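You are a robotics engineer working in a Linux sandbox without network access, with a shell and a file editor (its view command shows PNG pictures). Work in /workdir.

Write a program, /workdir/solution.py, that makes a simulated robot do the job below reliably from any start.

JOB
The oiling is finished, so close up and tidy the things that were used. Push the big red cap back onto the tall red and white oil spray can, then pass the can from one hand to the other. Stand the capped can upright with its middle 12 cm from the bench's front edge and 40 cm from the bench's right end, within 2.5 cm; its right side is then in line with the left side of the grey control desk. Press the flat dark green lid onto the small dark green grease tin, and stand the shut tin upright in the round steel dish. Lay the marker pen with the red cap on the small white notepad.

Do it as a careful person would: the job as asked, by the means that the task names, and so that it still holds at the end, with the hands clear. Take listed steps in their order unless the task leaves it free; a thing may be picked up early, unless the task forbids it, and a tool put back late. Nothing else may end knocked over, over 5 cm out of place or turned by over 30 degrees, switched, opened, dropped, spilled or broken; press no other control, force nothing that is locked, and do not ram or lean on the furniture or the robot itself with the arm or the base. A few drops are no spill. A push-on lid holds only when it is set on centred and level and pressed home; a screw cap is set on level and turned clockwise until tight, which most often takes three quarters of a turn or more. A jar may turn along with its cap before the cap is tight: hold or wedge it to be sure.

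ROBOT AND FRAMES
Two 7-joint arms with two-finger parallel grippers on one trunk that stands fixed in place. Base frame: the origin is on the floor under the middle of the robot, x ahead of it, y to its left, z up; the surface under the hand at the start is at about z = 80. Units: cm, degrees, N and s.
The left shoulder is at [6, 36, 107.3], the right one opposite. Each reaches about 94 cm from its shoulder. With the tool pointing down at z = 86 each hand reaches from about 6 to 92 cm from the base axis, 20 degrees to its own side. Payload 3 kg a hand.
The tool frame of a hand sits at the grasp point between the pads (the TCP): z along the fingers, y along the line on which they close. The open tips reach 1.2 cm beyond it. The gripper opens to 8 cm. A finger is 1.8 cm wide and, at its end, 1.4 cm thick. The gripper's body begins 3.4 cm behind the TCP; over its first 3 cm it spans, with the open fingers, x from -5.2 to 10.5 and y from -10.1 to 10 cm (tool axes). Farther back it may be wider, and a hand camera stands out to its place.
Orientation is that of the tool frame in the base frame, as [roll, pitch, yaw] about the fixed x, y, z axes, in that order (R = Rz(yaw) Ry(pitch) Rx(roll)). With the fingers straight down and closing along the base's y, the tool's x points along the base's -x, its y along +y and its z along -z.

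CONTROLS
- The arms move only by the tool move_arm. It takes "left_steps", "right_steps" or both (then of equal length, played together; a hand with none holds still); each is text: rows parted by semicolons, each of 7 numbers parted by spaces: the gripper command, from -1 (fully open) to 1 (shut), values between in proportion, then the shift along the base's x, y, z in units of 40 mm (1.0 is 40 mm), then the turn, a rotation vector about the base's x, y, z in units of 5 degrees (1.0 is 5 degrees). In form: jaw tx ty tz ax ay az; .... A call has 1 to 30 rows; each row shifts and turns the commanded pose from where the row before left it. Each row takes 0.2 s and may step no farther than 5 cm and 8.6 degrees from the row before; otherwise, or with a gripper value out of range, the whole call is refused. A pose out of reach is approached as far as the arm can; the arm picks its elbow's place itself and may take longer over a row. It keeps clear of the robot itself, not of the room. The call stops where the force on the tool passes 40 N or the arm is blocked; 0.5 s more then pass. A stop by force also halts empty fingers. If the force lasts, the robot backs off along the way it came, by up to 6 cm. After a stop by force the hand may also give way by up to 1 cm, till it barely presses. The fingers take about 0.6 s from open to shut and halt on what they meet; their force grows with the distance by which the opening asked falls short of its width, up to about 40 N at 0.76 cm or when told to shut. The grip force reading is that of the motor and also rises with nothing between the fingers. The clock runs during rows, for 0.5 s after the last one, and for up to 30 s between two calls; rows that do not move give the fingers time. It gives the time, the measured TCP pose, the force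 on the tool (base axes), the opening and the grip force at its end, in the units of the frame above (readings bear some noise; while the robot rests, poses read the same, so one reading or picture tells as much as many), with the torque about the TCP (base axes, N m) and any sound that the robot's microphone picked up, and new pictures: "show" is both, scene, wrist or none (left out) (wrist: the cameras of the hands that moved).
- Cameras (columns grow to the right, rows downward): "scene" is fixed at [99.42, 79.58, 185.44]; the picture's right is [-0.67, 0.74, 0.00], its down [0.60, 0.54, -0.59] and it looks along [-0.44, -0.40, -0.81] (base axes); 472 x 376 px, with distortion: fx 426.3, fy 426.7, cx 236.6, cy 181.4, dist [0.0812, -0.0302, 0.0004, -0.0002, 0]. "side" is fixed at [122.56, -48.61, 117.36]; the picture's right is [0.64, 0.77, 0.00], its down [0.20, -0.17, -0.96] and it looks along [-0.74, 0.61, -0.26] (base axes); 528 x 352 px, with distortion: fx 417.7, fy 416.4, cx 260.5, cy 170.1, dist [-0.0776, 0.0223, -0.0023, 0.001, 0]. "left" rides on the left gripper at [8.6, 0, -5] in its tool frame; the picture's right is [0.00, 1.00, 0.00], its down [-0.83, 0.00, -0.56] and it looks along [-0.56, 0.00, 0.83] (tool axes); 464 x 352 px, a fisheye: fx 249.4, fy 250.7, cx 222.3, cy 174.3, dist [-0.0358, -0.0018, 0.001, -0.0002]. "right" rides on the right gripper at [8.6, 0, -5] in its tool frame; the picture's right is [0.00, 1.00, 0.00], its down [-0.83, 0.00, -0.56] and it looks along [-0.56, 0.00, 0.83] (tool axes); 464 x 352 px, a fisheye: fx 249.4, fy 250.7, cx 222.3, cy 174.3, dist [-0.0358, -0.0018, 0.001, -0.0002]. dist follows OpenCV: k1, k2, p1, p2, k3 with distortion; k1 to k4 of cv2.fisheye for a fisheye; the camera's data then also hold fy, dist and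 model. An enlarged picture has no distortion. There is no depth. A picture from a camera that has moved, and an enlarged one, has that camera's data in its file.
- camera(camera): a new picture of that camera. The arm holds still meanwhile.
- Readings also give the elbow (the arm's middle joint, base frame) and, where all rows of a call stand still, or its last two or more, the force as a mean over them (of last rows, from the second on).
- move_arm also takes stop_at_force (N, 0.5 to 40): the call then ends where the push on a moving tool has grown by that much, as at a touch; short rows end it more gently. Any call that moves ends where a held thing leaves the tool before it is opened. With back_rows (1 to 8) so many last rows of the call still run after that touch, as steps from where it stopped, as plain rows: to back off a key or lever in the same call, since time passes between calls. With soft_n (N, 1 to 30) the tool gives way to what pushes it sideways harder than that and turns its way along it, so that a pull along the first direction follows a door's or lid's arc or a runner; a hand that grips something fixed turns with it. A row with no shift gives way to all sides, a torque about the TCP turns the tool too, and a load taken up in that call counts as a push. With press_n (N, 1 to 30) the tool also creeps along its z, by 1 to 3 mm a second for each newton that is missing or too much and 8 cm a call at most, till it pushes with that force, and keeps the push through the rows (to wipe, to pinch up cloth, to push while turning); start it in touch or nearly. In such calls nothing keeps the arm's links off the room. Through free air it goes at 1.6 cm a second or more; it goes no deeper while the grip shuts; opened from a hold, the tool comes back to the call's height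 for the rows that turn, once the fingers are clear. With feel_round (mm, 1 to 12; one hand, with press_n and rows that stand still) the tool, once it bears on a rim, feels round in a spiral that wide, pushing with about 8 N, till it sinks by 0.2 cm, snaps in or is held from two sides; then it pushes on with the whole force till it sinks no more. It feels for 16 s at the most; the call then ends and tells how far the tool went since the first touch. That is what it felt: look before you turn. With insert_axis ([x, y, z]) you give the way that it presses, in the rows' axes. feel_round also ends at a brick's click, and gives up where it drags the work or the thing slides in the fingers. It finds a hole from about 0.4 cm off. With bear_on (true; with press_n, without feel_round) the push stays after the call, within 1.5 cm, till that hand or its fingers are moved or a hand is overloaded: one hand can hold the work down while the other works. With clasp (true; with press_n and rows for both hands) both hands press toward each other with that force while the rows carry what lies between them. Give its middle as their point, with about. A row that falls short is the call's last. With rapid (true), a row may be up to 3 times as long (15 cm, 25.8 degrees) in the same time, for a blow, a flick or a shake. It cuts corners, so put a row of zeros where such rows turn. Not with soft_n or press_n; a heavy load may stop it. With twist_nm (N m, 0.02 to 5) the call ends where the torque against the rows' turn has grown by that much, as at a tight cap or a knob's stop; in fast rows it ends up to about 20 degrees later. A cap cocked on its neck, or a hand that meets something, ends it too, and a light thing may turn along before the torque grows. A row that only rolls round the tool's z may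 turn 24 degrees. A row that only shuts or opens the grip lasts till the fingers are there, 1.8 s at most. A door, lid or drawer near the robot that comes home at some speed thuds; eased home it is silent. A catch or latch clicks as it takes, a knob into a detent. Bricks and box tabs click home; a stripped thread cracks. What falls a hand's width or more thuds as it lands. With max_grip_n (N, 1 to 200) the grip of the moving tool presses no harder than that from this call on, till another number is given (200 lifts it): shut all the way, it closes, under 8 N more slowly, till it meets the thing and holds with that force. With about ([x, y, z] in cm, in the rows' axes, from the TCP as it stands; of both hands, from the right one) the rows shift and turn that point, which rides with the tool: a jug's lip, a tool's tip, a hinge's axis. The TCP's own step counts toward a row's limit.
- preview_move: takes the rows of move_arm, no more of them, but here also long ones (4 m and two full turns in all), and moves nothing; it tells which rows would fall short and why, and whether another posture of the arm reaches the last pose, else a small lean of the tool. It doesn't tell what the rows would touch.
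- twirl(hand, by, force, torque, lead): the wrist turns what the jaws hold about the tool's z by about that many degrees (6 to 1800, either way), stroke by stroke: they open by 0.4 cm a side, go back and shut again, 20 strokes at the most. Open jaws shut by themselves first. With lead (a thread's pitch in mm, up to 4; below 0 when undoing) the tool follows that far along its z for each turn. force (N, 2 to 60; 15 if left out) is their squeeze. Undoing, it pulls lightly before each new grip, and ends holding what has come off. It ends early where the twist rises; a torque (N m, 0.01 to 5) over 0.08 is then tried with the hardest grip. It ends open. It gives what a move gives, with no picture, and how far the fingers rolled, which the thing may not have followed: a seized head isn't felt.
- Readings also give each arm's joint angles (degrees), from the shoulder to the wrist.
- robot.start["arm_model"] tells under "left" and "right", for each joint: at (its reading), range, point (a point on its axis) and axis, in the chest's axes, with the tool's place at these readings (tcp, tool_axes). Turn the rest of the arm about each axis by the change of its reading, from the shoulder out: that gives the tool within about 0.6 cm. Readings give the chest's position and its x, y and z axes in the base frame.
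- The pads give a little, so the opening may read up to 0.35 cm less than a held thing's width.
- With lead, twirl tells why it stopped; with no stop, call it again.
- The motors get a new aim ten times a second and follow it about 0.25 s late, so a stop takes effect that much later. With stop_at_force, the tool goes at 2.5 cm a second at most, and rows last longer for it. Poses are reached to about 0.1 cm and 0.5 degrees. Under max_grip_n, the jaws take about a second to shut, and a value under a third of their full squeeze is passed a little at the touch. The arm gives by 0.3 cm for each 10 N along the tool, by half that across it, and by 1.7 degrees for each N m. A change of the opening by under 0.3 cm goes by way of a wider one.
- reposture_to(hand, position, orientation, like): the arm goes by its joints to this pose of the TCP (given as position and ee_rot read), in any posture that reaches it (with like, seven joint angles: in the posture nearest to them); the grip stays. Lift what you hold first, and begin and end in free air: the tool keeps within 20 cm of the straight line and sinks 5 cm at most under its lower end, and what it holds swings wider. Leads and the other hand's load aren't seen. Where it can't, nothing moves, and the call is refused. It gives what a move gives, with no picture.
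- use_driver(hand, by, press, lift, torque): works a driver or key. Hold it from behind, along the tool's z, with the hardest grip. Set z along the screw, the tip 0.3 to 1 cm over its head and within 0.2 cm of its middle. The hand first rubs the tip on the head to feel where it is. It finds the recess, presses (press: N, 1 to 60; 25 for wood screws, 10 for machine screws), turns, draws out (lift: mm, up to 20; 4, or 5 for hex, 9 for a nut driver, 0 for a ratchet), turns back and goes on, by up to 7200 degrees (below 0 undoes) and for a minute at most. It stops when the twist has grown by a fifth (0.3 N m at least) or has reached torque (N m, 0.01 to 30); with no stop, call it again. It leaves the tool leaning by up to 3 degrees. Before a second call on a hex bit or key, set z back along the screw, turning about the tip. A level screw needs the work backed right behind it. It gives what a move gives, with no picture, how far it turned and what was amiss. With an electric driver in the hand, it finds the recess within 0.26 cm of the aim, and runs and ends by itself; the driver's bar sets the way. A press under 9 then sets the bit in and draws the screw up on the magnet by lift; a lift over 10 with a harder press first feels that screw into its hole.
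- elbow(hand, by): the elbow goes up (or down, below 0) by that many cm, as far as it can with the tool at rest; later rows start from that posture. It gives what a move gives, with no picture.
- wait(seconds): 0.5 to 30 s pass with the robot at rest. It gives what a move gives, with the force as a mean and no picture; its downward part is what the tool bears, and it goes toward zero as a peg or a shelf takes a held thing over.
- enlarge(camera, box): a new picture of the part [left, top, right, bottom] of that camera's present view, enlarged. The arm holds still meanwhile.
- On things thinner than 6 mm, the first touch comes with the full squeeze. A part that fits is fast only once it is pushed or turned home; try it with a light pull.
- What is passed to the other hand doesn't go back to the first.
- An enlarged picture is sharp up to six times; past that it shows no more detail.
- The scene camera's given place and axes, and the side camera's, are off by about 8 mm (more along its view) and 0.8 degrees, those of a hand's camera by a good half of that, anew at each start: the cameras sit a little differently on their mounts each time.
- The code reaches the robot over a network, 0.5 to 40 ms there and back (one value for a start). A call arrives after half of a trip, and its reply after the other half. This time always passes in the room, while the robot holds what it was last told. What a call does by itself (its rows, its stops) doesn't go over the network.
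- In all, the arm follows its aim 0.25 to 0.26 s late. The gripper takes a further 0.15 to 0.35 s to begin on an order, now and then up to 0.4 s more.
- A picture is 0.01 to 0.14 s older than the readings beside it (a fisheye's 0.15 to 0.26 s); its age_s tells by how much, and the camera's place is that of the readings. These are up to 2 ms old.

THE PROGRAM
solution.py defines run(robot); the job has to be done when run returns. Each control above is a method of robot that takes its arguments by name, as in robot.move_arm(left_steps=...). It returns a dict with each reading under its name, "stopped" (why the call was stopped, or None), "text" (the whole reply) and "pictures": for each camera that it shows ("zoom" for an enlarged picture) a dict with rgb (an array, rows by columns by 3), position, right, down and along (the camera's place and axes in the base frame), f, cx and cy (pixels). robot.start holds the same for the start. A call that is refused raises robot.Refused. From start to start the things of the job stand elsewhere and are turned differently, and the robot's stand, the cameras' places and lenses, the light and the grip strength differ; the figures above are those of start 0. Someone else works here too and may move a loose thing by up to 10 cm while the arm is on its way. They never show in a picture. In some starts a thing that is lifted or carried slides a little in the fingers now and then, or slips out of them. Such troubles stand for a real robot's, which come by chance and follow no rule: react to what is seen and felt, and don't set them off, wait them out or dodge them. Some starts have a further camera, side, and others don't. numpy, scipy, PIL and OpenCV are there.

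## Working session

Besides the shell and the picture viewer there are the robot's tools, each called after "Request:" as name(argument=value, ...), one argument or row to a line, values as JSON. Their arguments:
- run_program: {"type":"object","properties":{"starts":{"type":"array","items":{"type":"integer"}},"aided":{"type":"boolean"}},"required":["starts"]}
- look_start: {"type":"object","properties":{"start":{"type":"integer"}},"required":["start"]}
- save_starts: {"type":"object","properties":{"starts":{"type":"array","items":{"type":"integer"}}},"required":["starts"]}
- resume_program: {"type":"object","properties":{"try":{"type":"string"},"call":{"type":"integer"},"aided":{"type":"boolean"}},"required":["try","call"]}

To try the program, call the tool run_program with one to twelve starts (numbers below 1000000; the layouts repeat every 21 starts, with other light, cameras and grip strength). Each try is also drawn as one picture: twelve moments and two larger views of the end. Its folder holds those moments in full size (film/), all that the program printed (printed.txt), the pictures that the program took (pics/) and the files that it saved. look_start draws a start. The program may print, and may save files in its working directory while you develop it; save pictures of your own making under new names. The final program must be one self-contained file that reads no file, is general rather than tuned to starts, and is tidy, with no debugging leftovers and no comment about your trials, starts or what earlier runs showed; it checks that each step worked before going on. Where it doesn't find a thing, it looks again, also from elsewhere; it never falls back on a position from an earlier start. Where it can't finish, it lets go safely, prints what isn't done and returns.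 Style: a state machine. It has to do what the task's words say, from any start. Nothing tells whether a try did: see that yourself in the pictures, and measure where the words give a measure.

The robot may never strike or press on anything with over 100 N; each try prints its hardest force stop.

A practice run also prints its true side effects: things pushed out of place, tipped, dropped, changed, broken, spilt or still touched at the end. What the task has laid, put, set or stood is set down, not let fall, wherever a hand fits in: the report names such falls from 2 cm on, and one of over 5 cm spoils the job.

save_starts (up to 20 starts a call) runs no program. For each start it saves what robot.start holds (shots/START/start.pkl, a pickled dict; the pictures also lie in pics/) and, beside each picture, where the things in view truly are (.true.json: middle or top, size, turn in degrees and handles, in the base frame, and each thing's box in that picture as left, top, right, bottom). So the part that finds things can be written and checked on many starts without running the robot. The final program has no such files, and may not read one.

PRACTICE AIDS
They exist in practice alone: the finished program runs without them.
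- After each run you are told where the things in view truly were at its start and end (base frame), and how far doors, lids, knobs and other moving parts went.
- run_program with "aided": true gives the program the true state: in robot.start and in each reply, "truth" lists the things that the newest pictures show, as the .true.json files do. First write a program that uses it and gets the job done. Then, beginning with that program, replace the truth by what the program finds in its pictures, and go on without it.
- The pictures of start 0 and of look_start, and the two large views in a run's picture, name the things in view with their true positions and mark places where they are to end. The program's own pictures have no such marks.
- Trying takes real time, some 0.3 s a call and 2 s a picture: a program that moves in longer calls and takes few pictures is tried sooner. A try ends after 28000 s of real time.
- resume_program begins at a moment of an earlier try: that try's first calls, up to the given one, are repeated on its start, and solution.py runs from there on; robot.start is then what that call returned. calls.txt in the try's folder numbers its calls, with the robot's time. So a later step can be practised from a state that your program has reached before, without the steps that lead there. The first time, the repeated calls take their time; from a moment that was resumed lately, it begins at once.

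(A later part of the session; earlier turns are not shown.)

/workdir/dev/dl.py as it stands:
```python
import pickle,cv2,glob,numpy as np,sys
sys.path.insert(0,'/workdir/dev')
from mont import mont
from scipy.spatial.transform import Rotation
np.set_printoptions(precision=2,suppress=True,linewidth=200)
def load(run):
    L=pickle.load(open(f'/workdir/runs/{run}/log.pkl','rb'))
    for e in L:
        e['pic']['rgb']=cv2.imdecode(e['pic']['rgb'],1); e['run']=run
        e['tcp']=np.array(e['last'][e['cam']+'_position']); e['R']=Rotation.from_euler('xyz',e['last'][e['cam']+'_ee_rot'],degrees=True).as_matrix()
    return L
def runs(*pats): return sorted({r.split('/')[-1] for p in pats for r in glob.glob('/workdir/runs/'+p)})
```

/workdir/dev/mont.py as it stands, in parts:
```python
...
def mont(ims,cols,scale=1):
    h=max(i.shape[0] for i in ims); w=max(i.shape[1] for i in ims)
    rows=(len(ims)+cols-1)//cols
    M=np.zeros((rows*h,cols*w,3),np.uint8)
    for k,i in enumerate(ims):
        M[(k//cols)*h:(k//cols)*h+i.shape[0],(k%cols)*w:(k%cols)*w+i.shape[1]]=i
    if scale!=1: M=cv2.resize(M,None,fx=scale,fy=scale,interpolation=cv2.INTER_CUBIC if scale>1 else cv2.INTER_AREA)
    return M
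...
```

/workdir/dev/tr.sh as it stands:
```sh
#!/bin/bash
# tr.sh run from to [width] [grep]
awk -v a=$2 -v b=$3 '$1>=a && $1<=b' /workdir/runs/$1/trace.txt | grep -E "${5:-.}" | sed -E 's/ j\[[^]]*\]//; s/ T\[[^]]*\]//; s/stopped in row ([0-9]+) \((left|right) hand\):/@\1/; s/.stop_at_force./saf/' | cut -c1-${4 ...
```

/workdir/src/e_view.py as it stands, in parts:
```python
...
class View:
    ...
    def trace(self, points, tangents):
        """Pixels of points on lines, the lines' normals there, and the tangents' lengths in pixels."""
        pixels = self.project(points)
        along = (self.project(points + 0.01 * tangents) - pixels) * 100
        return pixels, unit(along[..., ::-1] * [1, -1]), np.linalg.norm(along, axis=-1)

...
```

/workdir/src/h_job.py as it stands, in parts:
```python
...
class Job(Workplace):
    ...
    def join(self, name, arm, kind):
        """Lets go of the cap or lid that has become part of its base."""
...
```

Request:
run_program(
  starts=[0,1,4,5,6,9,10,11],
  aided=true,
)

```text
start 0: the program ran to its end; ended at 380 s after 202 calls; force stops 0; side effects: lubricant/cap on the floor; picture: runs/024_start0/film.png
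truly, at the start (base frame, cm): penetrating oil can middle [66.2, 23.0, 88.1], turned -90.0 degrees; front of the bench top [58.2, 35.0, 80.0], turned -90.0 degrees; grease tin middle [68.1, 5.5, 82.5], turned 39.0 degrees; parts dish top [52.3, 11.7, 81.4], turned -176.0 degrees; marker pen middle [68.0, -21.0, 80.9], turned -90.0 degrees; pad of test records middle [55.6, -15.9, 80.4], turned 87.0 degrees; grease tin lid middle [67.0, -7.0, 80.5], turned -90.0 degrees; end cap middle [81.7, -15.6, 82.9], turned -90.0 degrees; end cap middle [81.5, -20.6, 82.9], turned -50.0 degrees; steel parts dish middle [52.3, 11.7, 82.1], turned -176.0 degrees; end cap middle [81.7, -25.6, 82.9], turned -10.0 degrees; finished cylinder middle [81.7, -15.6, 81.5], turned -90.0 degrees; tray of finished cylinders middle [79.2, -20.5, 80.6], turned -90.0 degrees; finished cylinder middle [81.5, -20.6, 81.5], turned -50.0 degrees; lid middle [65.0, 35.0, 82.3], turned -90.0 degrees; finished cylinder middle [81.7, -25.6, 81.5], turned -10.0 degrees
truly, at the end (base frame, cm): penetrating oil can middle [66.2, 23.0, 88.1], turned -90.0 degrees; front of the bench top [58.2, 35.0, 80.0], turned -90.0 degrees; grease tin middle [68.1, 5.5, 82.5], turned 39.0 degrees; parts dish top [52.3, 11.7, 81.4], turned -176.0 degrees; marker pen middle [69.0, -21.0, 81.0], turned -92.0 degrees; pad of test records middle [55.6, -15.9, 80.4], turned 87.0 degrees; grease tin lid middle [54.9, -28.1, 80.5], turned 5.0 degrees
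truly, parts that move: upper coils slides from 0 (shut) to 8 (open) mm: 0 at the start, 0 to 0 on the way, 0 at the end; spring feeder slide slides from 0 (shut) to 66 (open) mm: 0 at the start, 0 to 0 on the way, 0 at the end
   inject lid call 39 at [63.79, -13.34, 85.76] h 4.4
make_room: the lid slipped out of the right hand
   at call 39
   inject cap call 94 at [66.1, 22.8, 104.0] h 21.9
cap_can: the cap slipped out of the left hand
   at call 94
survey: not to be seen: cap
   at call 131
survey: not to be seen: cap
   at call 166
survey: not to be seen: cap
   at call 200
Not done: push the cap onto the can; pass the can to the other hand; stand the can in its place; press the lid onto the tin; stand the tin in the dish; lay the pen on the notepad

start 1: the program ran to its end; ended at 1303 s after 744 calls; force stops 0; side effects: none; picture: runs/024_start1/film.png
truly, at the start (base frame, cm): penetrating oil can middle [76.2, 18.0, 88.1], turned -90.0 degrees; front of the bench top [68.2, 30.0, 80.0], turned -90.0 degrees; grease tin middle [74.0, -4.4, 82.5], turned 156.0 degrees; parts dish top [63.3, 11.2, 81.4], turned -98.0 degrees; marker pen middle [78.0, -26.0, 80.9], turned -90.0 degrees; pad of test records middle [61.7, -21.4, 80.4], turned 86.0 degrees; grease tin lid middle [77.0, -12.0, 80.5], turned -90.0 degrees; steel parts dish middle [63.3, 11.2, 82.1], turned -98.0 degrees; lid middle [75.0, 30.0, 82.3], turned -90.0 degrees; tray of finished cylinders middle [89.2, -25.5, 80.6], turned -90.0 degrees; end cap middle [91.5, -25.6, 82.9], turned -50.0 degrees
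truly, at the end (base frame, cm): 
truly, parts that move: upper coils slides from 0 (shut) to 8 (open) mm: 0 at the start, 0 to 0 on the way, 0 at the end; spring feeder slide slides from 0 (shut) to 66 (open) mm: 0 at the start, 0 to 0 on the way, 0 at the end
   inject cap call 57 at [75.31, 25.45, 102.44] h 20.3
cap_can: the cap slipped out of the left hand
   at call 57
cap_can: the cap did not snap onto the can
   at call 105
cap_can: the cap did not snap onto the can
   at call 158
cap_can: the cap did not snap onto the can
   at call 212
cap_can: the cap did not snap onto the can
   at call 264
cap_can: the cap did not snap onto the can
   at call 317
cap_can: the cap did not snap onto the can
   at call 370
cap_can: the cap did not snap onto the can
   at call 421
cap_can: the cap did not snap onto the can
   at call 475
cap_can: the cap did not snap onto the can
   at call 527
cap_can: the cap did not snap onto the can
   at call 579
cap_can: the cap did not snap onto the can
   at call 630
cap_can: the cap did not snap onto the can
   at call 684
cap_can: the cap did not snap onto the can
   at call 736
Not done: push the cap onto the can; pass the can to the other hand; stand the can in its place; press the lid onto the tin; stand the tin in the dish; lay the pen on the notepad

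start 4: the program ran to its end; ended at 466 s after 257 calls; force stops 0; side effects: lubricant tipped; lubricant was dropped, not set down; picture: runs/024_start4/film.png
truly, at the start (base frame, cm): penetrating oil can middle [66.2, 18.0, 88.1], turned -90.0 degrees; front of the bench top [58.2, 30.0, 80.0], turned -90.0 degrees; grease tin middle [69.1, -5.2, 82.5], turned -87.0 degrees; parts dish top [51.1, 3.0, 81.4], turned -92.0 degrees; marker pen middle [68.0, -26.0, 80.9], turned -90.0 degrees; pad of test records middle [58.4, -22.6, 80.4], turned 161.0 degrees; lid middle [65.0, 30.0, 82.3], turned -90.0 degrees; steel parts dish middle [51.1, 3.0, 82.1], turned -92.0 degrees; grease tin lid middle [67.0, -12.0, 80.5], turned -90.0 degrees; spring feeder slide middle [92.0, 17.5, 82.6], slid to 0.0 (shut 0.0, open 6.6)
truly, at the end (base frame, cm): penetrating oil can middle [71.4, -5.9, 83.3], turned 154.0 degrees; front of the bench top [58.2, 30.0, 80.0], turned -90.0 degrees; grease tin middle [64.7, -6.8, 82.5], turned -72.0 degrees; parts dish top [51.1, 3.0, 81.4], turned -92.0 degrees; marker pen middle [68.0, -26.0, 80.9], turned -90.0 degrees; pad of test records middle [58.4, -22.6, 80.4], turned 161.0 degrees
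truly, parts that move: spring feeder slide slides from 0 (shut) to 66 (open) mm: 0 at the start, 0 to 0 on the way, 0 at the end; upper coils slides from 0 (shut) to 8 (open) mm: 0 at the start, 0 to 0 on the way, 0 at the end
   inject lid call 38 at [65.07, 0.55, 85.71] h 4.2
make_room: the lid slipped out of the left hand
   at call 38
   inject cap call 93 at [64.97, 28.4, 94.91] h 12.8
cap_can: the cap slipped out of the left hand
   at call 93
   inject can call 163 at [65.85, 2.26, 101.24] h 6.0
pass_can: the can slipped out of the left hand
   at call 163
   off 180 can [-5.1 23.7] [71.4, -5.9, 83.3] 90
   off 195 can [-5.1 23.7] [71.4, -5.9, 83.3] 90
survey: not to be seen: can
   at call 195
   off 211 can [-5.1 23.7] [71.4, -5.9, 83.3] 90
   off 225 can [-5.1 23.7] [71.4, -5.9, 83.3] 90
survey: not to be seen: can
   at call 225
   off 241 can [-5.1 23.7] [71.4, -5.9, 83.3] 90
   off 255 can [-5.1 23.7] [71.4, -5.9, 83.3] 90
survey: not to be seen: can
   at call 255
Not done: pass the can to the other hand; stand the can in its place; press the lid onto the tin; stand the tin in the dish; lay the pen on the notepad

start 5: the program ran to its end; ended at 425 s after 230 calls; force stops 0; side effects: lubricant tipped; lubricant was dropped, not set down; picture: runs/024_start5/film.png
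truly, at the start (base frame, cm): penetrating oil can middle [72.3, 24.4, 88.1], turned 39.0 degrees; front of the bench top [63.2, 35.0, 80.0], turned -90.0 degrees; grease tin middle [75.8, 2.5, 82.5], turned -51.0 degrees; parts dish top [56.2, 11.7, 81.4], turned -10.0 degrees; marker pen middle [68.8, -20.5, 80.9], turned -96.0 degrees; pad of test records middle [56.1, -18.0, 80.4], turned -8.0 degrees; grease tin lid middle [72.0, -7.0, 80.5], turned -90.0 degrees; lid middle [70.0, 35.0, 82.3], turned -90.0 degrees; steel parts dish middle [56.2, 11.7, 82.1], turned -10.0 degrees; end cap middle [86.5, -20.6, 82.9], turned -50.0 degrees; tray of finished cylinders middle [84.2, -20.5, 80.6], turned -90.0 degrees; end cap middle [86.7, -15.7, 82.9], turned -90.0 degrees
truly, at the end (base frame, cm): penetrating oil can middle [80.5, 9.8, 85.1], turned 65.0 degrees; front of the bench top [63.2, 35.0, 80.0], turned -90.0 degrees; grease tin middle [75.8, 2.5, 82.5], turned -51.0 degrees; parts dish top [56.2, 11.7, 81.4], turned -10.0 degrees; marker pen middle [68.8, -20.5, 80.9], turned -96.0 degrees; pad of test records middle [56.1, -18.0, 80.4], turned -8.0 degrees; red disc part middle [96.1, 39.5, 83.9], turned -90.0 degrees
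truly, parts that move: spring feeder slide slides from 0 (shut) to 66 (open) mm: 0 at the start, 0 to 0 on the way, 0 at the end; upper coils slides from 0 (shut) to 8 (open) mm: 0 at the start, 0 to 0 on the way, 0 at the end
   inject lid call 39 at [69.68, 10.58, 83.7] h 2.3
make_room: the lid slipped out of the left hand
   at call 39
   inject cap call 70 at [71.63, 28.22, 103.93] h 21.9
cap_can: the cap slipped out of the left hand
   at call 70
   inject can call 135 at [71.86, 9.09, 104.47] h 9.3
pass_can: the can slipped out of the left hand
   at call 135
   off 151 can [-7.8 14.4] [80.5, 9.8, 85.1] 77
   off 165 can [-7.8 14.4] [80.5, 9.8, 85.1] 77
survey: not to be seen: can
   at call 165
   off 181 can [-7.8 14.4] [80.5, 9.8, 85.1] 77
   off 196 can [-7.8 14.4] [80.5, 9.8, 85.1] 77
survey: not to be seen: can
   at call 196
   off 213 can [-7.8 14.4] [80.5, 9.8, 85.1] 77
   off 228 can [-7.8 14.4] [80.5, 9.8, 85.1] 77
survey: not to be seen: can
   at call 228
Not done: pass the can to the other hand; stand the can in its place; press the lid onto the tin; stand the tin in the dish; lay the pen on the notepad

start 6: the program ran to its end; ended at 700 s after 370 calls; force stops 0; side effects: none; picture: runs/024_start6/film.png
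truly, at the start (base frame, cm): penetrating oil can middle [68.6, 27.3, 88.1], turned -82.0 degrees; front of the bench top [58.2, 40.0, 80.0], turned -90.0 degrees; grease tin middle [64.5, 11.9, 82.5], turned -69.0 degrees; parts dish top [52.3, 25.5, 81.4], turned 91.0 degrees; marker pen middle [68.0, -16.0, 80.9], turned -90.0 degrees; pad of test records middle [51.5, -11.5, 80.4], turned -155.0 degrees; steel parts dish middle [52.3, 25.5, 82.1], turned 91.0 degrees; lid middle [65.0, 40.0, 82.3], turned -90.0 degrees; grease tin lid middle [67.0, -2.0, 80.5], turned -90.0 degrees; end cap middle [81.5, -15.6, 82.9], turned -50.0 degrees; end cap middle [81.7, -10.7, 82.9], turned -90.0 degrees; end cap middle [81.7, -20.7, 82.9], turned -10.0 degrees; tray of finished cylinders middle [79.2, -15.5, 80.6], turned -90.0 degrees; finished cylinder middle [81.5, -15.6, 81.5], turned -50.0 degrees; finished cylinder middle [81.7, -10.7, 81.5], turned -90.0 degrees; finished cylinder middle [81.7, -20.7, 81.5], turned -10.0 degrees
truly, at the end (base frame, cm): penetrating oil can middle [56.5, 0.3, 88.1], turned -173.0 degrees; front of the bench top [58.2, 40.0, 80.0], turned -90.0 degrees; grease tin middle [52.2, 25.6, 83.9], turned -69.0 degrees; parts dish top [52.3, 25.5, 81.4], turned 91.0 degrees; marker pen middle [57.9, -10.4, 81.7], turned -125.0 degrees; pad of test records middle [57.8, -10.5, 80.4], turned -155.0 degrees; grease tin lid middle [52.2, 25.6, 86.2], turned 165.0 degrees; steel parts dish middle [52.3, 25.5, 82.1], turned 91.0 degrees
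truly, parts that move: spring feeder slide slides from 0 (shut) to 66 (open) mm: 0 at the start, 0 to 0 on the way, 0 at the end; upper coils slides from 0 (shut) to 8 (open) mm: 0 at the start, 0 to 0 on the way, 0 at the end
   inject lid call 41 at [55.63, -22.75, 82.71] h 1.3
make_room: the lid slipped out of the right hand
   at call 41
   inject cap call 71 at [62.14, 32.21, 94.96] h 12.8
cap_can: the cap slipped out of the left hand
   at call 71
   inject can call 138 at [57.93, 14.53, 102.63] h 7.4
pass_can: the can slipped out of the left hand
   at call 138
   off 188 pad [-6.2 -0.8] [57.8, -10.5, 80.4] 0
   off 197 pad [-6.2 -0.8] [57.8, -10.5, 80.4] 0
shut_tin: the tin is not seen where it was
   at call 197
   inject tin call 265 at [53.35, 24.49, 91.84] h 7.1
stow_tin: the tin slipped out of the right hand
   at call 265
   inject pen call 314 at [64.31, -16.96, 85.53] h 4.0
lay_pen: the pen slipped out of the right hand
   at call 314
The job is done.

start 9: the program ran to its end; ended at 704 s after 392 calls; force stops 0; side effects: none; picture: runs/024_start9/film.png
truly, at the start (base frame, cm): penetrating oil can middle [74.6, 23.2, 88.1], turned -75.0 degrees; front of the bench top [63.2, 35.0, 80.0], turned -90.0 degrees; grease tin middle [75.9, 4.6, 82.5], turned -75.0 degrees; parts dish top [56.5, 19.1, 81.4], turned 89.0 degrees; marker pen middle [51.6, -17.1, 80.9], turned 105.0 degrees; pad of test records middle [64.9, -19.4, 80.4], turned 33.0 degrees; steel parts dish middle [56.5, 19.1, 82.1], turned 89.0 degrees; lid middle [70.0, 35.0, 82.3], turned -90.0 degrees; grease tin lid middle [72.0, -7.0, 80.5], turned -90.0 degrees; end cap middle [86.5, -20.6, 82.9], turned -50.0 degrees; end cap middle [86.7,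 -15.6, 82.9], turned -90.0 degrees; tray of finished cylinders middle [84.2, -20.5, 80.6], turned -90.0 degrees; end cap middle [86.7, -25.6, 82.9], turned -10.0 degrees
truly, at the end (base frame, cm): penetrating oil can middle [61.1, -5.1, 88.1], turned -141.0 degrees; front of the bench top [63.2, 35.0, 80.0], turned -90.0 degrees; grease tin middle [56.4, 19.0, 83.9], turned -115.0 degrees; parts dish top [56.5, 19.1, 81.4], turned 89.0 degrees; marker pen middle [65.1, -19.5, 81.7], turned 48.0 degrees; pad of test records middle [64.9, -19.4, 80.4], turned 33.0 degrees; grease tin lid middle [56.4, 19.0, 86.2], turned 172.0 degrees; steel parts dish middle [56.5, 19.1, 82.1], turned 89.0 degrees
truly, parts that move: spring feeder slide slides from 0 (shut) to 66 (open) mm: 0 at the start, 0 to 0 on the way, 0 at the end; upper coils slides from 0 (shut) to 8 (open) mm: 0 at the start, 0 to 0 on the way, 0 at the end
   inject lid call 42 at [65.49, 5.98, 82.67] h 1.3
make_room: the lid slipped out of the left hand
   at call 42
   inject cap call 97 at [71.32, 30.72, 98.5] h 16.4
cap_can: the cap slipped out of the left hand
   at call 97
   inject can call 166 at [71.42, 16.41, 99.48] h 4.3
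pass_can: the can slipped out of the left hand
   at call 166
   off 186 can [-0.8 -1.4] [75.3, 24.7, 88.1] 0
   inject tin call 275 at [57.96, 18.24, 91.99] h 7.1
stow_tin: the tin slipped out of the left hand
   at call 275
   inject pen call 325 at [63.55, -20.2, 85.42] h 3.8
lay_pen: the pen slipped out of the right hand
   at call 325
The job is done.

start 10: the program ran to its end; ended at 1333 s after 762 calls; force stops 0; side effects: none; picture: runs/024_start10/film.png
truly, at the start (base frame, cm): penetrating oil can middle [69.6, 29.5, 88.1], turned 10.0 degrees; front of the bench top [63.2, 40.0, 80.0], turned -90.0 degrees; grease tin middle [71.9, 4.4, 82.5], turned -101.0 degrees; parts dish top [61.2, 17.0, 81.4], turned -90.0 degrees; marker pen middle [72.7, -13.0, 80.9], turned -59.0 degrees; pad of test records middle [58.6, -16.5, 80.4], turned 46.0 degrees; grease tin lid middle [72.0, -2.0, 80.5], turned -90.0 degrees; end cap middle [86.5, -15.6, 82.9], turned -50.0 degrees; lid middle [70.0, 40.0, 82.3], turned -90.0 degrees; end cap middle [86.7, -10.7, 82.9], turned -90.0 degrees; end cap middle [86.7, -20.7, 82.9], turned -10.0 degrees; steel parts dish middle [61.2, 17.0, 82.1], turned -90.0 degrees; tray of finished cylinders middle [84.2, -15.5, 80.6], turned -90.0 degrees; finished cylinder middle [86.5, -15.6, 81.5], turned -50.0 degrees; finished cylinder middle [86.7, -10.7, 81.5], turned -90.0 degrees; finished cylinder middle [86.7, -20.7, 81.5], turned -10.0 degrees
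truly, at the end (base frame, cm): penetrating oil can middle [69.8, 29.2, 88.1], turned 9.0 degrees; front of the bench top [63.2, 40.0, 80.0], turned -90.0 degrees; grease tin middle [71.9, 4.4, 82.5], turned -101.0 degrees; parts dish top [61.2, 17.0, 81.4], turned -90.0 degrees; marker pen middle [72.7, -13.0, 80.9], turned -59.0 degrees; pad of test records middle [58.6, -16.5, 80.4], turned 46.0 degrees; lid middle [71.7, 43.0, 82.3], turned -58.0 degrees; red disc part middle [96.1, 44.5, 83.9], turned -90.0 degrees; steel parts dish middle [61.2, 17.0, 82.1], turned -90.0 degrees; spring feeder slide middle [97.0, 27.5, 82.6], slid to 0.0 (shut 0.0, open 6.6)
truly, parts that move: spring feeder slide slides from 0 (shut) to 66 (open) mm: 0 at the start, 0 to 0 on the way, 0 at the end
   inject cap call 56 at [70.06, 31.55, 103.88] h 21.8
cap_can: the cap slipped out of the left hand
   at call 56
cap_can: the cap did not snap onto the can
   at call 103
cap_can: the cap did not snap onto the can
   at call 155
cap_can: the cap did not snap onto the can
   at call 209
cap_can: the cap did not snap onto the can
   at call 266
cap_can: the cap did not snap onto the can
   at call 320
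cap_can: the cap did not snap onto the can
   at call 375
cap_can: the cap did not snap onto the can
   at call 427
cap_can: the cap did not snap onto the can
   at call 480
cap_can: the cap did not snap onto the can
   at call 534
cap_can: the cap did not snap onto the can
   at call 588
cap_can: the cap did not snap onto the can
   at call 645
cap_can: the cap did not snap onto the can
   at call 699
cap_can: the cap did not snap onto the can
   at call 753
Not done: push the cap onto the can; pass the can to the other hand; stand the can in its place; press the lid onto the tin; stand the tin in the dish; lay the pen on the notepad

start 11: the program ran to its end; ended at 858 s after 464 calls; force stops 0; side effects: lubricant/cap is still touched; picture: runs/024_start11/film.png
truly, at the start (base frame, cm): penetrating oil can middle [76.2, 23.0, 88.1], turned -90.0 degrees; front of the bench top [68.2, 35.0, 80.0], turned -90.0 degrees; grease tin middle [81.7, 1.8, 82.5], turned -152.0 degrees; parts dish top [66.2, 12.0, 81.4], turned -90.0 degrees; marker pen middle [74.3, -20.3, 80.9], turned 97.0 degrees; pad of test records middle [59.9, -21.5, 80.4], turned -138.0 degrees; grease tin lid middle [77.0, -7.0, 80.5], turned -90.0 degrees; lid middle [75.0, 35.0, 82.3], turned -90.0 degrees; steel parts dish middle [66.2, 12.0, 82.1], turned -90.0 degrees
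truly, at the end (base frame, cm): penetrating oil can middle [76.1, 23.0, 88.1], turned -92.0 degrees; front of the bench top [68.2, 35.0, 80.0], turned -90.0 degrees; grease tin middle [77.6, 5.8, 82.5], turned -103.0 degrees; parts dish top [66.2, 12.0, 81.4], turned -90.0 degrees; marker pen middle [74.3, -20.3, 80.9], turned 97.0 degrees; pad of test records middle [59.9, -21.5, 80.4], turned -138.0 degrees; lid middle [76.1, 23.0, 95.3], turned -91.0 degrees; steel parts dish middle [66.2, 12.0, 82.1], turned -90.0 degrees; upper coils middle [102.0, 21.3, 92.9], slid to 0.0 (shut 0.0, open 0.8); spring feeder slide middle [102.0, 22.5, 82.6], slid to 0.0 (shut 0.0, open 6.6); grease tin lid middle [59.6, 18.8, 80.5], turned 172.0 degrees; end cap middle [91.7, -15.7, 82.9], turned -90.0 degrees; finished cylinder middle [91.7, -15.7, 81.5], turned -90.0 degrees; red disc part middle [101.1, 39.5, 83.9], turned -90.0 degrees; end cap middle [91.5, -20.6, 82.9], turned -50.0 degrees; tray of finished cylinders middle [89.2, -20.5, 80.6], turned -90.0 degrees
truly, parts that move: upper coils slides from 0 (shut) to 8 (open) mm: 0 at the start, 0 to 0 on the way, 0 at the end; spring feeder slide slides from 0 (shut) to 66 (open) mm: 0 at the start, 0 to 0 on the way, 0 at the end

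cap_can: the cap slipped out of the left hand
   at call 113
   off 129 cap [  7.  -10.5] [76.2, 23.0, 95.4] 0
   off 129 can [1.1 0.5] [76.2, 23.0, 88.1] 0
   off 134 cap [  7.  -10.5] [76.2, 23.0, 95.4] 0
   off 134 can [1.1 0.5] [76.2, 23.0, 88.1] 0
cap_can: the cap is not seen where it was
   at call 134
   off 154 cap [  7.  -10.6] [76.2, 23.0, 95.4] 0
   off 160 cap [  7.  -10.6] [76.2, 23.0, 95.4] 0
   off 164 cap [  7.  -10.6] [76.2, 23.0, 95.4] 0
cap_can: the fingers missed the cap
   at call 171
   off 192 cap [  7.2 -10.2] [76.3, 23.0, 95.3] 0
   off 197 cap [  7.2 -10.2] [76.3, 23.0, 95.3] 0
   off 201 cap [  7.3 -10.3] [76.2, 23.1, 95.3] 0
cap_can: the fingers missed the cap
   at call 204
   off 225 cap [  7.2 -10.1] [76.3, 23.0, 95.3] 0
   off 230 cap [  7.2 -10.1] [76.3, 23.0, 95.3] 0
   off 234 cap [  7.2 -10.1] [76.3, 23.0, 95.3] 0
cap_can: the fingers missed the cap
   at call 238
   off 256 cap [  7.1 -10.3] [76.3, 23.0, 95.3] 0
   off 261 cap [  7.1 -10.3] [76.3, 23.0, 95.3] 0
   off 265 cap [  7.2 -10.4] [76.2, 23.1, 95.3] 0
cap_can: the fingers missed the cap
   at call 267
   off 286 cap [  7.3 -10.3] [76.2, 23.0, 95.3] 0
   off 292 cap [  7.3 -10.3] [76.2, 23.0, 95.3] 0
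   off 296 cap [  7.3 -10.3] [76.2, 23.0, 95.3] 0
cap_can: the fingers missed the cap
   at call 300
   off 320 cap [  7.4 -10.1] [76.2, 23.0, 95.3] 0
   off 326 cap [  7.4 -10.1] [76.2, 23.0, 95.3] 0
   off 330 cap [  7.4 -10.1] [76.2, 23.0, 95.3] 0
cap_can: the fingers missed the cap
   at call 333
   off 354 cap [  7.1 -10.1] [76.2, 23.0, 95.3] 0
   off 359 cap [  7.1 -10.1] [76.2, 23.0, 95.3] 0
   off 363 cap [  7.1 -10.1] [76.2, 23.0, 95.3] 0
cap_can: the fingers missed the cap
   at call 366
   off 384 cap [  7.2 -10.4] [76.2, 23.0, 95.3] 0
   off 389 cap [  7.2 -10.4] [76.2, 23.0, 95.3] 0
   off 393 cap [  7.2 -10.4] [76.2, 23.0, 95.3] 0
cap_can: the fingers missed the cap
   at call 396
   off 414 cap [  7.2 -10.2] [76.2, 23.0, 95.3] 0
   off 419 cap [  7.2 -10.2] [76.2, 23.0, 95.3] 0
   off 423 cap [  7.2 -10.2] [76.2, 23.0, 95.3] 0
cap_can: the fingers missed the cap
   at call 425
   off 445 cap [  7.3 -10.5] [76.2, 23.0, 95.3] 0
   off 451 cap [  7.3 -10.5] [76.2, 23.0, 95.3] 0
   off 456 cap [  7.3 -10.5] [76.2, 23.0, 95.3] 0
cap_can: the fingers missed the cap
   at call 460
Not done: push the cap onto the can; pass the can to the other hand; stand the can in its place; press the lid onto the tin; stand the tin in the dish; lay the pen on the notepad
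```

```bash
cd /workdir && cat dev/rp.py | head -40; cat dev/mont.py | head -20; for r in 024_start1 024_start10; do grep -E " pic " runs/$r/trace.txt | awk '$1>56 && $1<106' | cut -c1-100; done; grep -E " pic " runs/024_start4/trace.txt | awk '$1>163 && $1<197'|cut -c1-60;  grep -E " pic " runs/024_start5/trace.txt | awk '$1>135 && $1<167'|cut -c1-60; grep -E " pic " runs/024_start11/trace.txt | awk '$1>110 && $1<135'|cut -c1-60
```

```text
import sys,types,time; sys.path.insert(0,'/workdir/dev')
from dl import *
exec(''.join(open(f).read() for f in sorted(glob.glob('/workdir/src/*.py'))))
def view_of(e):
    v=View(e['pic'],types.SimpleNamespace(position=e['tcp'],axes=e['R'],camera_shift=e['shift'],width=e['last'][e['cam']+'_gripper_width']))
    v.hide_fingers()
    if e['held']: v.hide(Thing(**e['held']).hull(.25))
    e['B']=Bench(**e['bench']); e['T']={n:Thing(**t) for n,t in e['things'].items()}
    v.read_colours(e['B'],e['T'].values()); return v
def draw(v,ths,bright=1):
    im=np.clip(v.rgb[...,::-1]*bright,0,255).astype(np.uint8).copy(); im[v.open<.5]//=2
    for th in ths:
        P,T,W=outline(th,np.array([[th.x,th.y,th.yaw]]),v.eye)
        for p,w in zip(v.project(P[0]),W[0]):
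            if w>0 and abs(p).max()<2000: cv2.circle(im,tuple(np.round(p).astype(int)),1,(0,255,255),-1)
    return im
if __name__=='__main__':
    ims=[]
    for a in sys.argv[1:]:
        run,n,name=a.split(':'); e=[e for e in load(run) if e['n']==int(n)][0]; v=view_of(e); t=e['truth'].get(name); th=e['T'].get(name) or Thing(name,*t['centre'][:2],t['yaw'],name in('pen','pad'))
        F=sightings(v,th,e['B']); sp=np.array([[th.x,th.y,th.yaw]])
        print(a,[(f[0].xy,round(f[0].yaw),round(f[1],2)) for f in F],'known',th.xy,'colour',colour_match(v,th,sp),'edge',np.ravel(edge_match(v,th,sp,.8)),e['truth'].get(name,{}).get('centre'))
        ims.append(draw(v,[f[0] for f in F[:1]] or [th]))
    cv2.imwrite('/workdir/dev/a.png',mont(ims,min(3,len(ims))))
import pickle,sys,numpy as np,cv2
def mont(ims,cols,scale=1):
    h=max(i.shape[0] for i in ims); w=max(i.shape[1] for i in ims)
    rows=(len(ims)+cols-1)//cols
    M=np.zeros((rows*h,cols*w,3),np.uint8)
    for k,i in enumerate(ims):
        M[(k//cols)*h:(k//cols)*h+i.shape[0],(k%cols)*w:(k%cols)*w+i.shape[1]]=i
    if scale!=1: M=cv2.resize(M,None,fx=scale,fy=scale,interpolation=cv2.INTER_CUBIC if scale>1 else cv2.INTER_AREA)
    return M
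if __name__=='__main__':
    ims=[]
    for s in sys.argv[2:]:
        st=pickle.load(open(f'shots/{s}/start.pkl','rb'))
        for c in ['scene','side','left','right']:
            if c in st['pictures']:
                im=st['pictures'][c]['rgb'][...,::-1].copy()
                cv2.putText(im,f'{s} {c}',(5,15),0,0.5,(0,255,255),1)
                ims.append(im)
    cv2.imwrite(sys.argv[1],mont(ims,4))
63 pic right survey/look_round
66 pic right survey/look_round
70 pic left survey/look_round
73 pic left survey/look_round
78 pic left cap_can/pick/look_again
82 pic left cap_can/pick/look_again
90 pic left cap_can/bring/look_again held err [-0.14  0.07  0.04] tilt 180
62 pic right survey/look_round
65 pic right survey/look_round
69 pic left survey/look_round
72 pic left survey/look_round
77 pic left cap_can/pick/look_again
81 pic left cap_can/pick/look_again
88 pic left cap_can/bring/look_again held err [-0.27  0.04 -0.03] tilt 180
169 pic right survey/look_round
172 pic right survey/look_round
177 pic left survey/look_round
180 pic left survey/look_round
185 pic right survey/look_round
188 pic right survey/look_round
192 pic left survey/look_round
195 pic left survey/look_round
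141 pic right survey/look_round
144 pic right survey/look_round
148 pic left survey/look_round
151 pic left survey/look_round
155 pic right survey/look_round
159 pic left survey/look_round
162 pic left survey/look_round
165 pic left survey/look_round
119 pic right survey/look_round
122 pic right survey/look_round
126 pic left survey/look_round
129 pic left survey/look_round
134 pic left cap_can/pick/look_again
```

```bash
cd /workdir && cat dev/dl.py; cat > dev/pv.py <<'EOF'
import sys; sys.path.insert(0,'/workdir/dev')
from rp import *
ims=[]
for a in sys.argv[2:]:
    run,n=a.split(':')[:2]; e=[e for e in load(run) if e['n']==int(n)][0]
    im=e['pic']['rgb'][...,::-1].copy(); cv2.putText(im,a,(5,18),0,0.6,(0,255,255),1); ims.append(im)
cv2.imwrite('/workdir/dev/a.png',mont(ims,min(4,len(ims)),float(sys.argv[1])))
EOF
python3 dev/pv.py 0.62 024_start1:73 024_start1:78 024_start1:82 024_start1:48 024_start10:72 024_start10:77 024_start4:172 024_start5:148 2>&1 | tail -3; grep " pic " runs/024_start1/trace.txt | awk '$1>40 && $1<58'
```

```text
import pickle,cv2,glob,numpy as np,sys
sys.path.insert(0,'/workdir/dev')
from mont import mont
from scipy.spatial.transform import Rotation
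np.set_printoptions(precision=2,suppress=True,linewidth=200)
def load(run):
    L=pickle.load(open(f'/workdir/runs/{run}/log.pkl','rb'))
    for e in L:
        e['pic']['rgb']=cv2.imdecode(e['pic']['rgb'],1); e['run']=run
        e['tcp']=np.array(e['last'][e['cam']+'_position']); e['R']=Rotation.from_euler('xyz',e['last'][e['cam']+'_ee_rot'],degrees=True).as_matrix()
    return L
def runs(*pats): return sorted({r.split('/')[-1] for p in pats for r in glob.glob('/workdir/runs/'+p)})
48 pic left cap_can/pick/look_again
52 pic left cap_can/pick/look_again
```

View /workdir/dev/a.png

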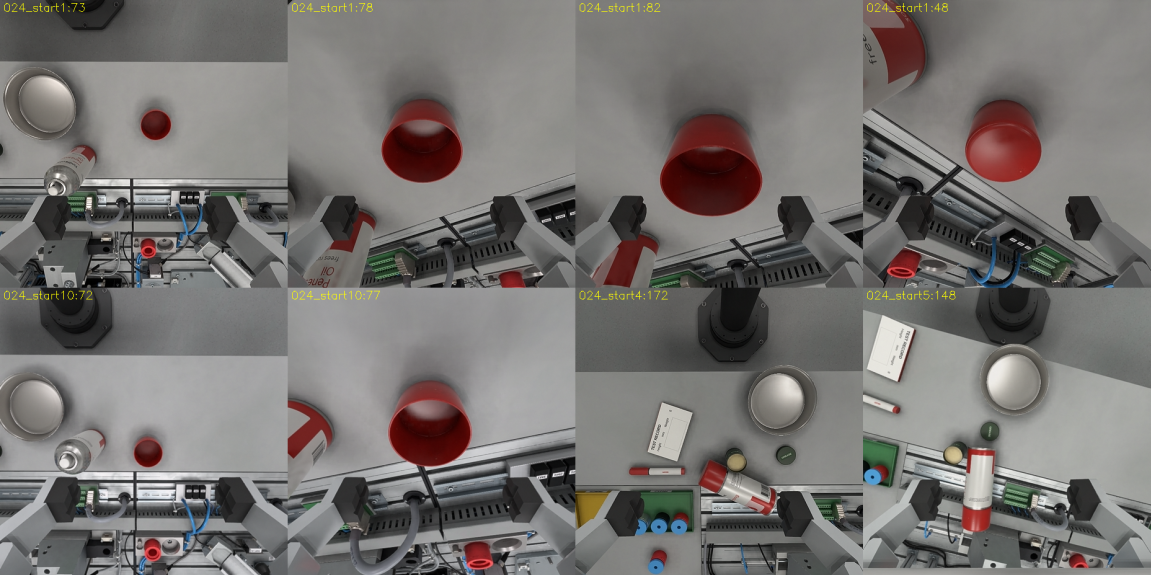

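```bash
cd /workdir && python3 - <<'EOF'
import glob,re
seen={}
for f in sorted(glob.glob('runs/02[0-3]*/trace.txt')):
    s=int(f.split('start')[1].split('/')[0])
    for l in open(f):
        if 'route can' in l and s%21 not in seen:
            P=re.findall(r'\((\S+) (\S+) h(\S+)\)',l); Q=[]
            for p in P:
                if not Q or Q[-1]!=p: Q.append(p)
            seen[s%21]=' '.join('(%s,%s h%s)'%p for p in Q[1:])
for k in sorted(seen): print(k,seen[k][:200])
EOF
dev/tr.sh 024_start6 170 200 150 'seen|pic|close|lower|feel|route'
```

```text
1 (76,18 h4.2) (76,13 h4.2) (76,13 h10.2) (76,2 h10.2) (74,0 h10.2) (74,0 h4.2) (66,-10 h4.2)
2 (74,24 h4.2) (72,12 h4.2) (72,12 h10.2) (72,10 h10.2) (67,5 h10.2) (67,5 h9.2) (65,3 h9.2) (65,3 h4.2) (61,-0 h4.2)
3 (67,19 h4.2) (57,6 h4.2) (57,6 h5.2) (57,5 h5.2) (57,5 h6.2) (56,-5 h6.2) (56,-5 h4.2) (56,-10 h4.2)
4 (66,18 h4.2) (66,13 h4.2) (66,13 h6.2) (66,2 h6.2) (63,-1 h6.2) (63,-1 h5.2) (62,-2 h5.2) (62,-2 h4.2) (56,-10 h4.2)
5 (72,24 h4.2) (72,18 h4.2) (72,18 h6.2) (71,8 h6.2) (68,4 h6.2) (68,4 h4.2) (61,-5 h4.2)
6 (69,27 h4.1) (63,21 h4.1) (63,21 h9.1) (58,16 h9.1) (58,16 h4.1) (56,-0 h4.1)
7 (76,20 h4.3) (71,11 h4.3) (71,11 h9.3) (68,7 h9.3) (68,7 h4.3) (61,-5 h4.3)
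8 (71,19 h9.2) (70,18 h9.2) (70,18 h4.2) (55,-5 h4.2)
9 (74,23 h4.2) (72,18 h4.2) (72,18 h5.2) (72,17 h5.2) (72,17 h6.2) (66,6 h6.2) (66,6 h5.2) (65,4 h5.2) (65,4 h4.2) (61,-5 h4.2)
10 (70,29 h4.1) (75,12 h4.1) (74,11 h4.1) (74,11 h10.1) (65,3 h10.1) (65,3 h4.1) (61,-0 h4.1)
11 (76,23 h4.2) (75,19 h4.2) (75,19 h9.2) (68,-0 h9.2) (68,-0 h4.2) (67,-5 h4.2)
12 (76,25 h4.2) (75,20 h4.2) (75,20 h9.2) (74,19 h9.2) (74,19 h10.2) (72,10 h10.2) (72,10 h4.2) (61,0 h4.2)
13 (71,14 h4.2) (68,-0 h4.2) (56,-10 h4.2)
14 (66,28 h4.3) (68,22 h4.3) (68,22 h10.3) (70,12 h10.3) (70,12 h4.3) (71,10 h4.3) (56,-0 h4.3)
15 (75,20 h4.1) (75,18 h4.1) (75,18 h10.1) (73,5 h10.1) (72,4 h10.1) (72,4 h4.1) (62,-5 h4.1)
16 (80,24 h4.2) (75,19 h4.2) (75,19 h10.2) (69,12 h10.2) (69,12 h9.2) (67,4 h9.2) (67,4 h4.2) (66,-5 h4.2)
17 (72,22 h4.2) (72,17 h4.2) (72,17 h6.2) (72,9 h6.2) (72,9 h9.2) (71,8 h9.2) (71,8 h10.2) (71,7 h10.2) (69,4 h10.2) (69,4 h4.2) (61,-5 h4.2)
18 (81,29 h4.1) (66,-0 h4.1)
19 (71,20 h4.2) (70,13 h4.2) (70,13 h6.2) (68,3 h6.2) (65,-1 h6.2) (65,-1 h4.2) (56,-10 h4.2)
20 (76,27 h4.2) (73,23 h4.2) (73,23 h10.2) (68,14 h10.2) (68,14 h4.2) (61,0 h4.2)
171 t316.3 pass_can/feel/_move_arm r n12 {saf: 5.0} -> [56.47, -0.27, 91.82] [-64.6, -89.9, -25.6] w7.97 F[-0.8, 1.0, -0.1]  
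172 t318.0 pass_can/close/set_opening/_move_arm r n1  -> [56.47, -0.27, 91.8] [-46.4, -90.0, -43.8] w6.49 F[0.02, 0.12, -0.03]  
176 t327.7 stand_can/lower/feel/_move_arm r n20 {saf: 3.0} -> [56.45, -0.27, 87.93] [-63.4, -89.8, -26.8] w6.48 F[-0.2, -0.6, 0.4] @19 touch 
177 t328.9 stand_can/lower/let_go/set_opening/_move_arm r n1  -> [56.45, -0.27, 87.94] [-61.8, -89.8, -28.5] w8.01 F[0.04, -0.02, 0.04]  
180 t338.1 shut_tin/pick/travel/move/_move_arm r n27  -> [55.81, -21.6, 101.08] [-179.7, 0.1, -119.6] w6.91 F[0.0, 0.0, -0.7]  
181 t338.9 shut_tin/pick/travel/descend/move/_move_arm r n1  -> [55.82, -21.6, 101.19] [-179.7, 0.1, -119.7] w6.91 F[1.0, -0.8, -0.3]  
182 t345.2 shut_tin/pick/travel/descend/feel/_move_arm r n29 {saf: 5.0} -> [55.78, -21.54, 86.97] [-179.7, 0.0, -119.7] w6.91 F[0.0, -0.2, 0.2]  
183 t345.9 shut_tin/pick/look_again/_move_arm r n1  -> [55.78, -21.54, 86.99] [-179.7, 0.0, -119.7] w6.91 F[-0.14, -0.12, 0.04]  
184 pic right shut_tin/pick/look_again
184   seen lid [-0.01  0.1 ] missing []
185 t346.9 shut_tin/pick/descend/move/_move_arm r n1  -> [55.74, -21.72, 87.09] [-179.7, 0.0, -119.7] w6.91 F[0.1, 0.0, -0.5]  
186 t349.1 shut_tin/pick/descend/feel/_move_arm r n8 {saf: 5.0} -> [55.68, -21.73, 83.57] [-179.7, 0.0, -119.7] w6.91 F[-0.3, -0.7, 0.2]  
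187 t349.8 shut_tin/pick/look_again/_move_arm r n1  -> [55.67, -21.73, 83.57] [-179.7, 0.0, -119.7] w6.91 F[0.34, -0.07, -0.07]  
188 pic right shut_tin/pick/look_again
188   seen pad [-6.16 -0.76], lid [0.02 0.05] missing []
189 t350.7 shut_tin/pick/settle/_move_arm r n1  -> [55.7, -21.85, 83.57] [179.8, 0.0, -120.1] w6.91 F[-0.9, -0.1, 0.2]  
190 t352.7 shut_tin/pick/feel/_move_arm r n7 {saf: 5.0} -> [55.75, -21.87, 81.29] [179.9, 0.0, -120.1] w6.91 F[0.4, -0.2, 0.3]  
191 t354.3 shut_tin/pick/close/set_opening/_move_arm r n1  -> [55.76, -21.87, 81.29] [179.9, 0.0, -120.1] w4.60 F[0.15, 0.09, -0.08]  
191   route lid 0.5s (56 -22 h0.0) (56 -22 h0.0) (56 -22 h1.4) (57 -19 h1.4) (57 -19 h2.4) (58 -18 h2.4) (58 -18 h3.4) (60 -14 h3.4) (60 -14 h15.9) (6
195 t369.2 shut_tin/bring/travel/descend/feel/_move_arm r n16 {saf: 5.0} -> [64.91, 12.24, 88.27] [180.0, 0.2, -164.8] w4.60 F[-0.5, -0.2, 0.2]  
197 pic right shut_tin/bring/look_again held err [-0.02 -0.01 -0.04] tilt 0 true off [-0.3 -0.3]
197   seen pad [-6.16 -0.76], tin [0.23 0.11] missing ['tin']
200   route lid 0.9s (65 12 h9.3) (66 10 h9.3) (66 10 h14.4) (67 9 h14.4) (67 9 h15.9) (72 -2 h15.9) (72 -2 h5.4) (76 -9 h5.4) (76 -9 h5.4) (69 -13 h5
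```

```bash
cd /workdir && dev/tr.sh 024_start11 108 117 250; grep -ho "'heard': [^}]*" runs/024_*/trace.txt | sort | uniq -c; dev/tr.sh 022_start51 56 75 220 'cap_can'
```

```text
108 t250.0 cap_can/pick/settle/_move_arm l n1  -> [75.08, 34.97, 86.83] [-179.8, 8.1, 150.1] w7.97 F[-0.1, 0.8, -0.7]  
109 t253.3 cap_can/pick/feel/_move_arm l n14 {saf: 5.0} -> [74.94, 34.98, 82.27] [-179.8, 8.1, 150.1] w7.97 F[0.1, -0.3, -0.3]  
110 t254.0 cap_can/pick/settle/_move_arm l n1  -> [75.07, 35.02, 82.05] [179.7, 8.2, 150.1] w7.97 F[-0.1, 0.7, -0.5]  
111 t255.6 cap_can/pick/close/set_opening/_move_arm l n1  -> [75.08, 35.01, 82.08] [179.7, 8.2, 150.1] w6.50 F[-0.12, -0.09, 0.2]  
111   route cap 0.9s (75 35 h0.0) (75 35 h0.0) (75 35 h4.3) (75 35 h4.3) (75 35 h12.8) (75 32 h12.8) (75 32 h15.8) (76 31 h15.8) (76 31 h17.3) (76 30 h17.3) (76 30 h21.8) (77 23 h21.8) (77 23 h21.1)
112 t263.1 cap_can/bring/travel/move/_move_arm l n30  -> [75.89, 30.31, 103.58] [-179.8, 8.1, 150.2] w6.50 F[0.4, 0.3, -1.0]  
113 t266.9 cap_can/bring/travel/move/_move_arm l n10  -> [76.76, 22.73, 103.08] [-179.8, 8.0, 150.3] w0.00 F[0.14, -0.01, 0.14]  
114 t267.6 draw_back/draw_back/halt/_move_arm l n1  -> [76.76, 22.73, 103.08] [-179.8, 8.0, 150.3] w0.00 F[-0.37, 0.07, -0.14]  
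115 t268.3 draw_back/draw_back/halt/_move_arm r n1  -> [41.85, -45.89, 109.98] [-179.9, -0.1, -179.7] w8.02 F[-0.04, 0.22, 0.12]  
116 t271.6 survey/look_round/travel/park/move/_move_arm l n13  -> [42.09, 45.83, 109.84] [-180.0, 0.1, 179.9] w8.00 F[0.0, 0.3, -0.9]  
117 t274.9 survey/look_round/travel/move/_move_arm r n10  -> [67.48, -31.16, 113.43] [180.0, -25.9, 179.8] w8.02 F[0.3, 0.3, -0.4]  
      7 'heard': 'snap'
      6 'heard': 'thud'
      1 'heard': 'thud, thud, thud'
56 pic left cap_can/bring/look_again held err [ 0.07 -0.04 -0.01] tilt 0
57 t126.9 cap_can/move l n2  -> [74.3, 23.09, 100.81] [179.8, 8.1, 149.7] w6.44 F[0.4, -0.3, 0.1]  
58 t127.8 cap_can/creep l n2  -> [74.29, 23.08, 100.82] [179.8, 8.0, 149.7] w6.44 F[-0.01, 0.04, -0.11]  
59 t128.5 cap_can/creep l n1  -> [74.31, 23.23, 100.4] [179.8, 8.1, 149.7] w6.44 F[0.4, -0.1, 0.2]  
60 t129.2 cap_can/creep l n1  -> [74.45, 23.19, 100.11] [179.8, 8.1, 149.7] w6.44 F[0.3, -0.1, -0.1]  
61 t130.0 cap_can/creep l n1  -> [74.52, 23.1, 99.72] [179.8, 8.0, 149.7] w6.44 F[0.1, -0.2, 0.1]  
62 t130.7 cap_can/creep l n1  -> [74.31, 23.23, 99.41] [179.8, 8.1, 149.7] w6.44 F[0.1, 0.3, 0.3]  
63 t131.4 cap_can/creep l n1  -> [74.39, 23.1, 98.96] [179.8, 8.0, 149.7] w6.44 F[0.7, -1.5, -0.9]  
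64 t132.1 cap_can/creep l n1  -> [74.41, 23.27, 98.67] [179.8, 8.1, 149.7] w6.44 F[0.3, -0.3, 0.1]  
65 t132.8 cap_can/creep l n1  -> [74.41, 23.12, 98.29] [179.8, 8.1, 149.7] w6.44 F[0.0, -0.3, 0.7]  
66 t133.5 cap_can/creep l n1  -> [74.43, 23.15, 97.96] [179.8, 8.1, 149.7] w6.44 F[-0.7, 0.1, -0.7]  
67 t134.2 cap_can/creep l n1  -> [74.4, 23.14, 97.66] [179.8, 8.1, 149.7] w6.44 F[-0.4, -0.4, -0.3]  
68 t134.9 cap_can/creep l n1  -> [74.37, 23.23, 97.32] [179.8, 8.0, 149.7] w6.44 F[0.5, 0.6, 0.6]  
69 t135.7 cap_can/creep l n1  -> [74.42, 23.14, 96.93] [179.8, 8.1, 149.7] w6.44 F[0.8, 0.2, 0.1]  
70 t136.4 cap_can/creep l n1  -> [74.37, 23.24, 96.52] [179.8, 8.1, 149.7] w6.44 F[-0.3, 0.2, 0.6]  
71 t137.1 cap_can/creep l n1  -> [74.34, 23.23, 96.22] [179.8, 8.0, 149.7] w6.44 F[0.5, 0.3, 0.0]  
72 t137.8 cap_can/creep l n1  -> [74.44, 23.13, 95.9] [179.8, 8.0, 149.7] w6.44 F[-0.2, -0.6, -0.5]  
73 t138.5 cap_can/creep l n1  -> [74.42, 23.16, 95.49] [179.8, 8.0, 149.7] w6.44 F[0.8, 0.2, 0.1]  
74 t139.2 cap_can/creep l n1  -> [74.46, 23.15, 95.25] [179.7, 8.1, 149.7] w6.44 F[-0.9, 0.3, 3.5]  
75 t141.3 cap_can/press_on l n8 {'press_n': 10} -> [74.52, 23.14, 95.25] [179.6, 8.2, 149.7] w6.44 F[-2.2, 0.51, 8.79]  
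```

```bash
cd /workdir && cat > dev/lay.py <<'EOF'
import sys,pickle,numpy as np,cv2
sys.path.insert(0,'/workdir/dev'); from mont import mont
L=pickle.load(open('/workdir/dev/layouts.pkl','rb'))
S=4
def canvas(l,label):
    F,R=l['bench'][:2]; im=np.full((34*S,105*S,3),235,np.uint8)
    P=lambda x,y:(int((105-(y-R))*S),int((33-(x-F))*S))
    cv2.rectangle(im,P(F+33,R+105),P(F+31,R+45),(150,150,150),-1); cv2.rectangle(im,P(F+33,R+45),P(F+29.5,R),(150,150,150),-1)
    cv2.line(im,P(F,R),P(F,R+105),(0,0,0),1)
    for n,r,c in (('dish',7.5,(120,120,120)),('can',3.3,(0,0,255)),('tin',2.3,(0,120,0)),('lid',2.3,(0,200,0))):
        cv2.circle(im,P(*l[n][:2]),int(r*S),c,-1 if n!='lid' else 1)
    cv2.circle(im,P(F+21,R+80),13,(0,0,255),1); cv2.circle(im,P(F+12,R+40),13,(255,0,0),1)
    for n,a,b,c in(('pad',6.35,3.8,(255,255,255)),('pen',6.7,.9,(0,0,160))):
        x,y,t=l[n]; t=np.radians(t); u=np.array([np.cos(t),np.sin(t)]); v=np.array([-u[1],u[0]])
        q=np.array([P(*(np.array([x,y])+i*a*u+j*b*v)) for i,j in((1,1),(1,-1),(-1,-1),(-1,1))]); cv2.fillPoly(im,[q],c); cv2.polylines(im,[q],True,(0,0,0))
    cv2.putText(im,label,(3,25),0,0.5,(0,0,0),1); return im,P
if __name__=='__main__':
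    cv2.imwrite('/workdir/dev/a.png',mont([canvas(L[s],'%d F%d R%d'%(s,*L[s]['bench'][:2]))[0] for s in range(21)],3))
EOF
python3 dev/lay.py
```

```text
(no output)
```

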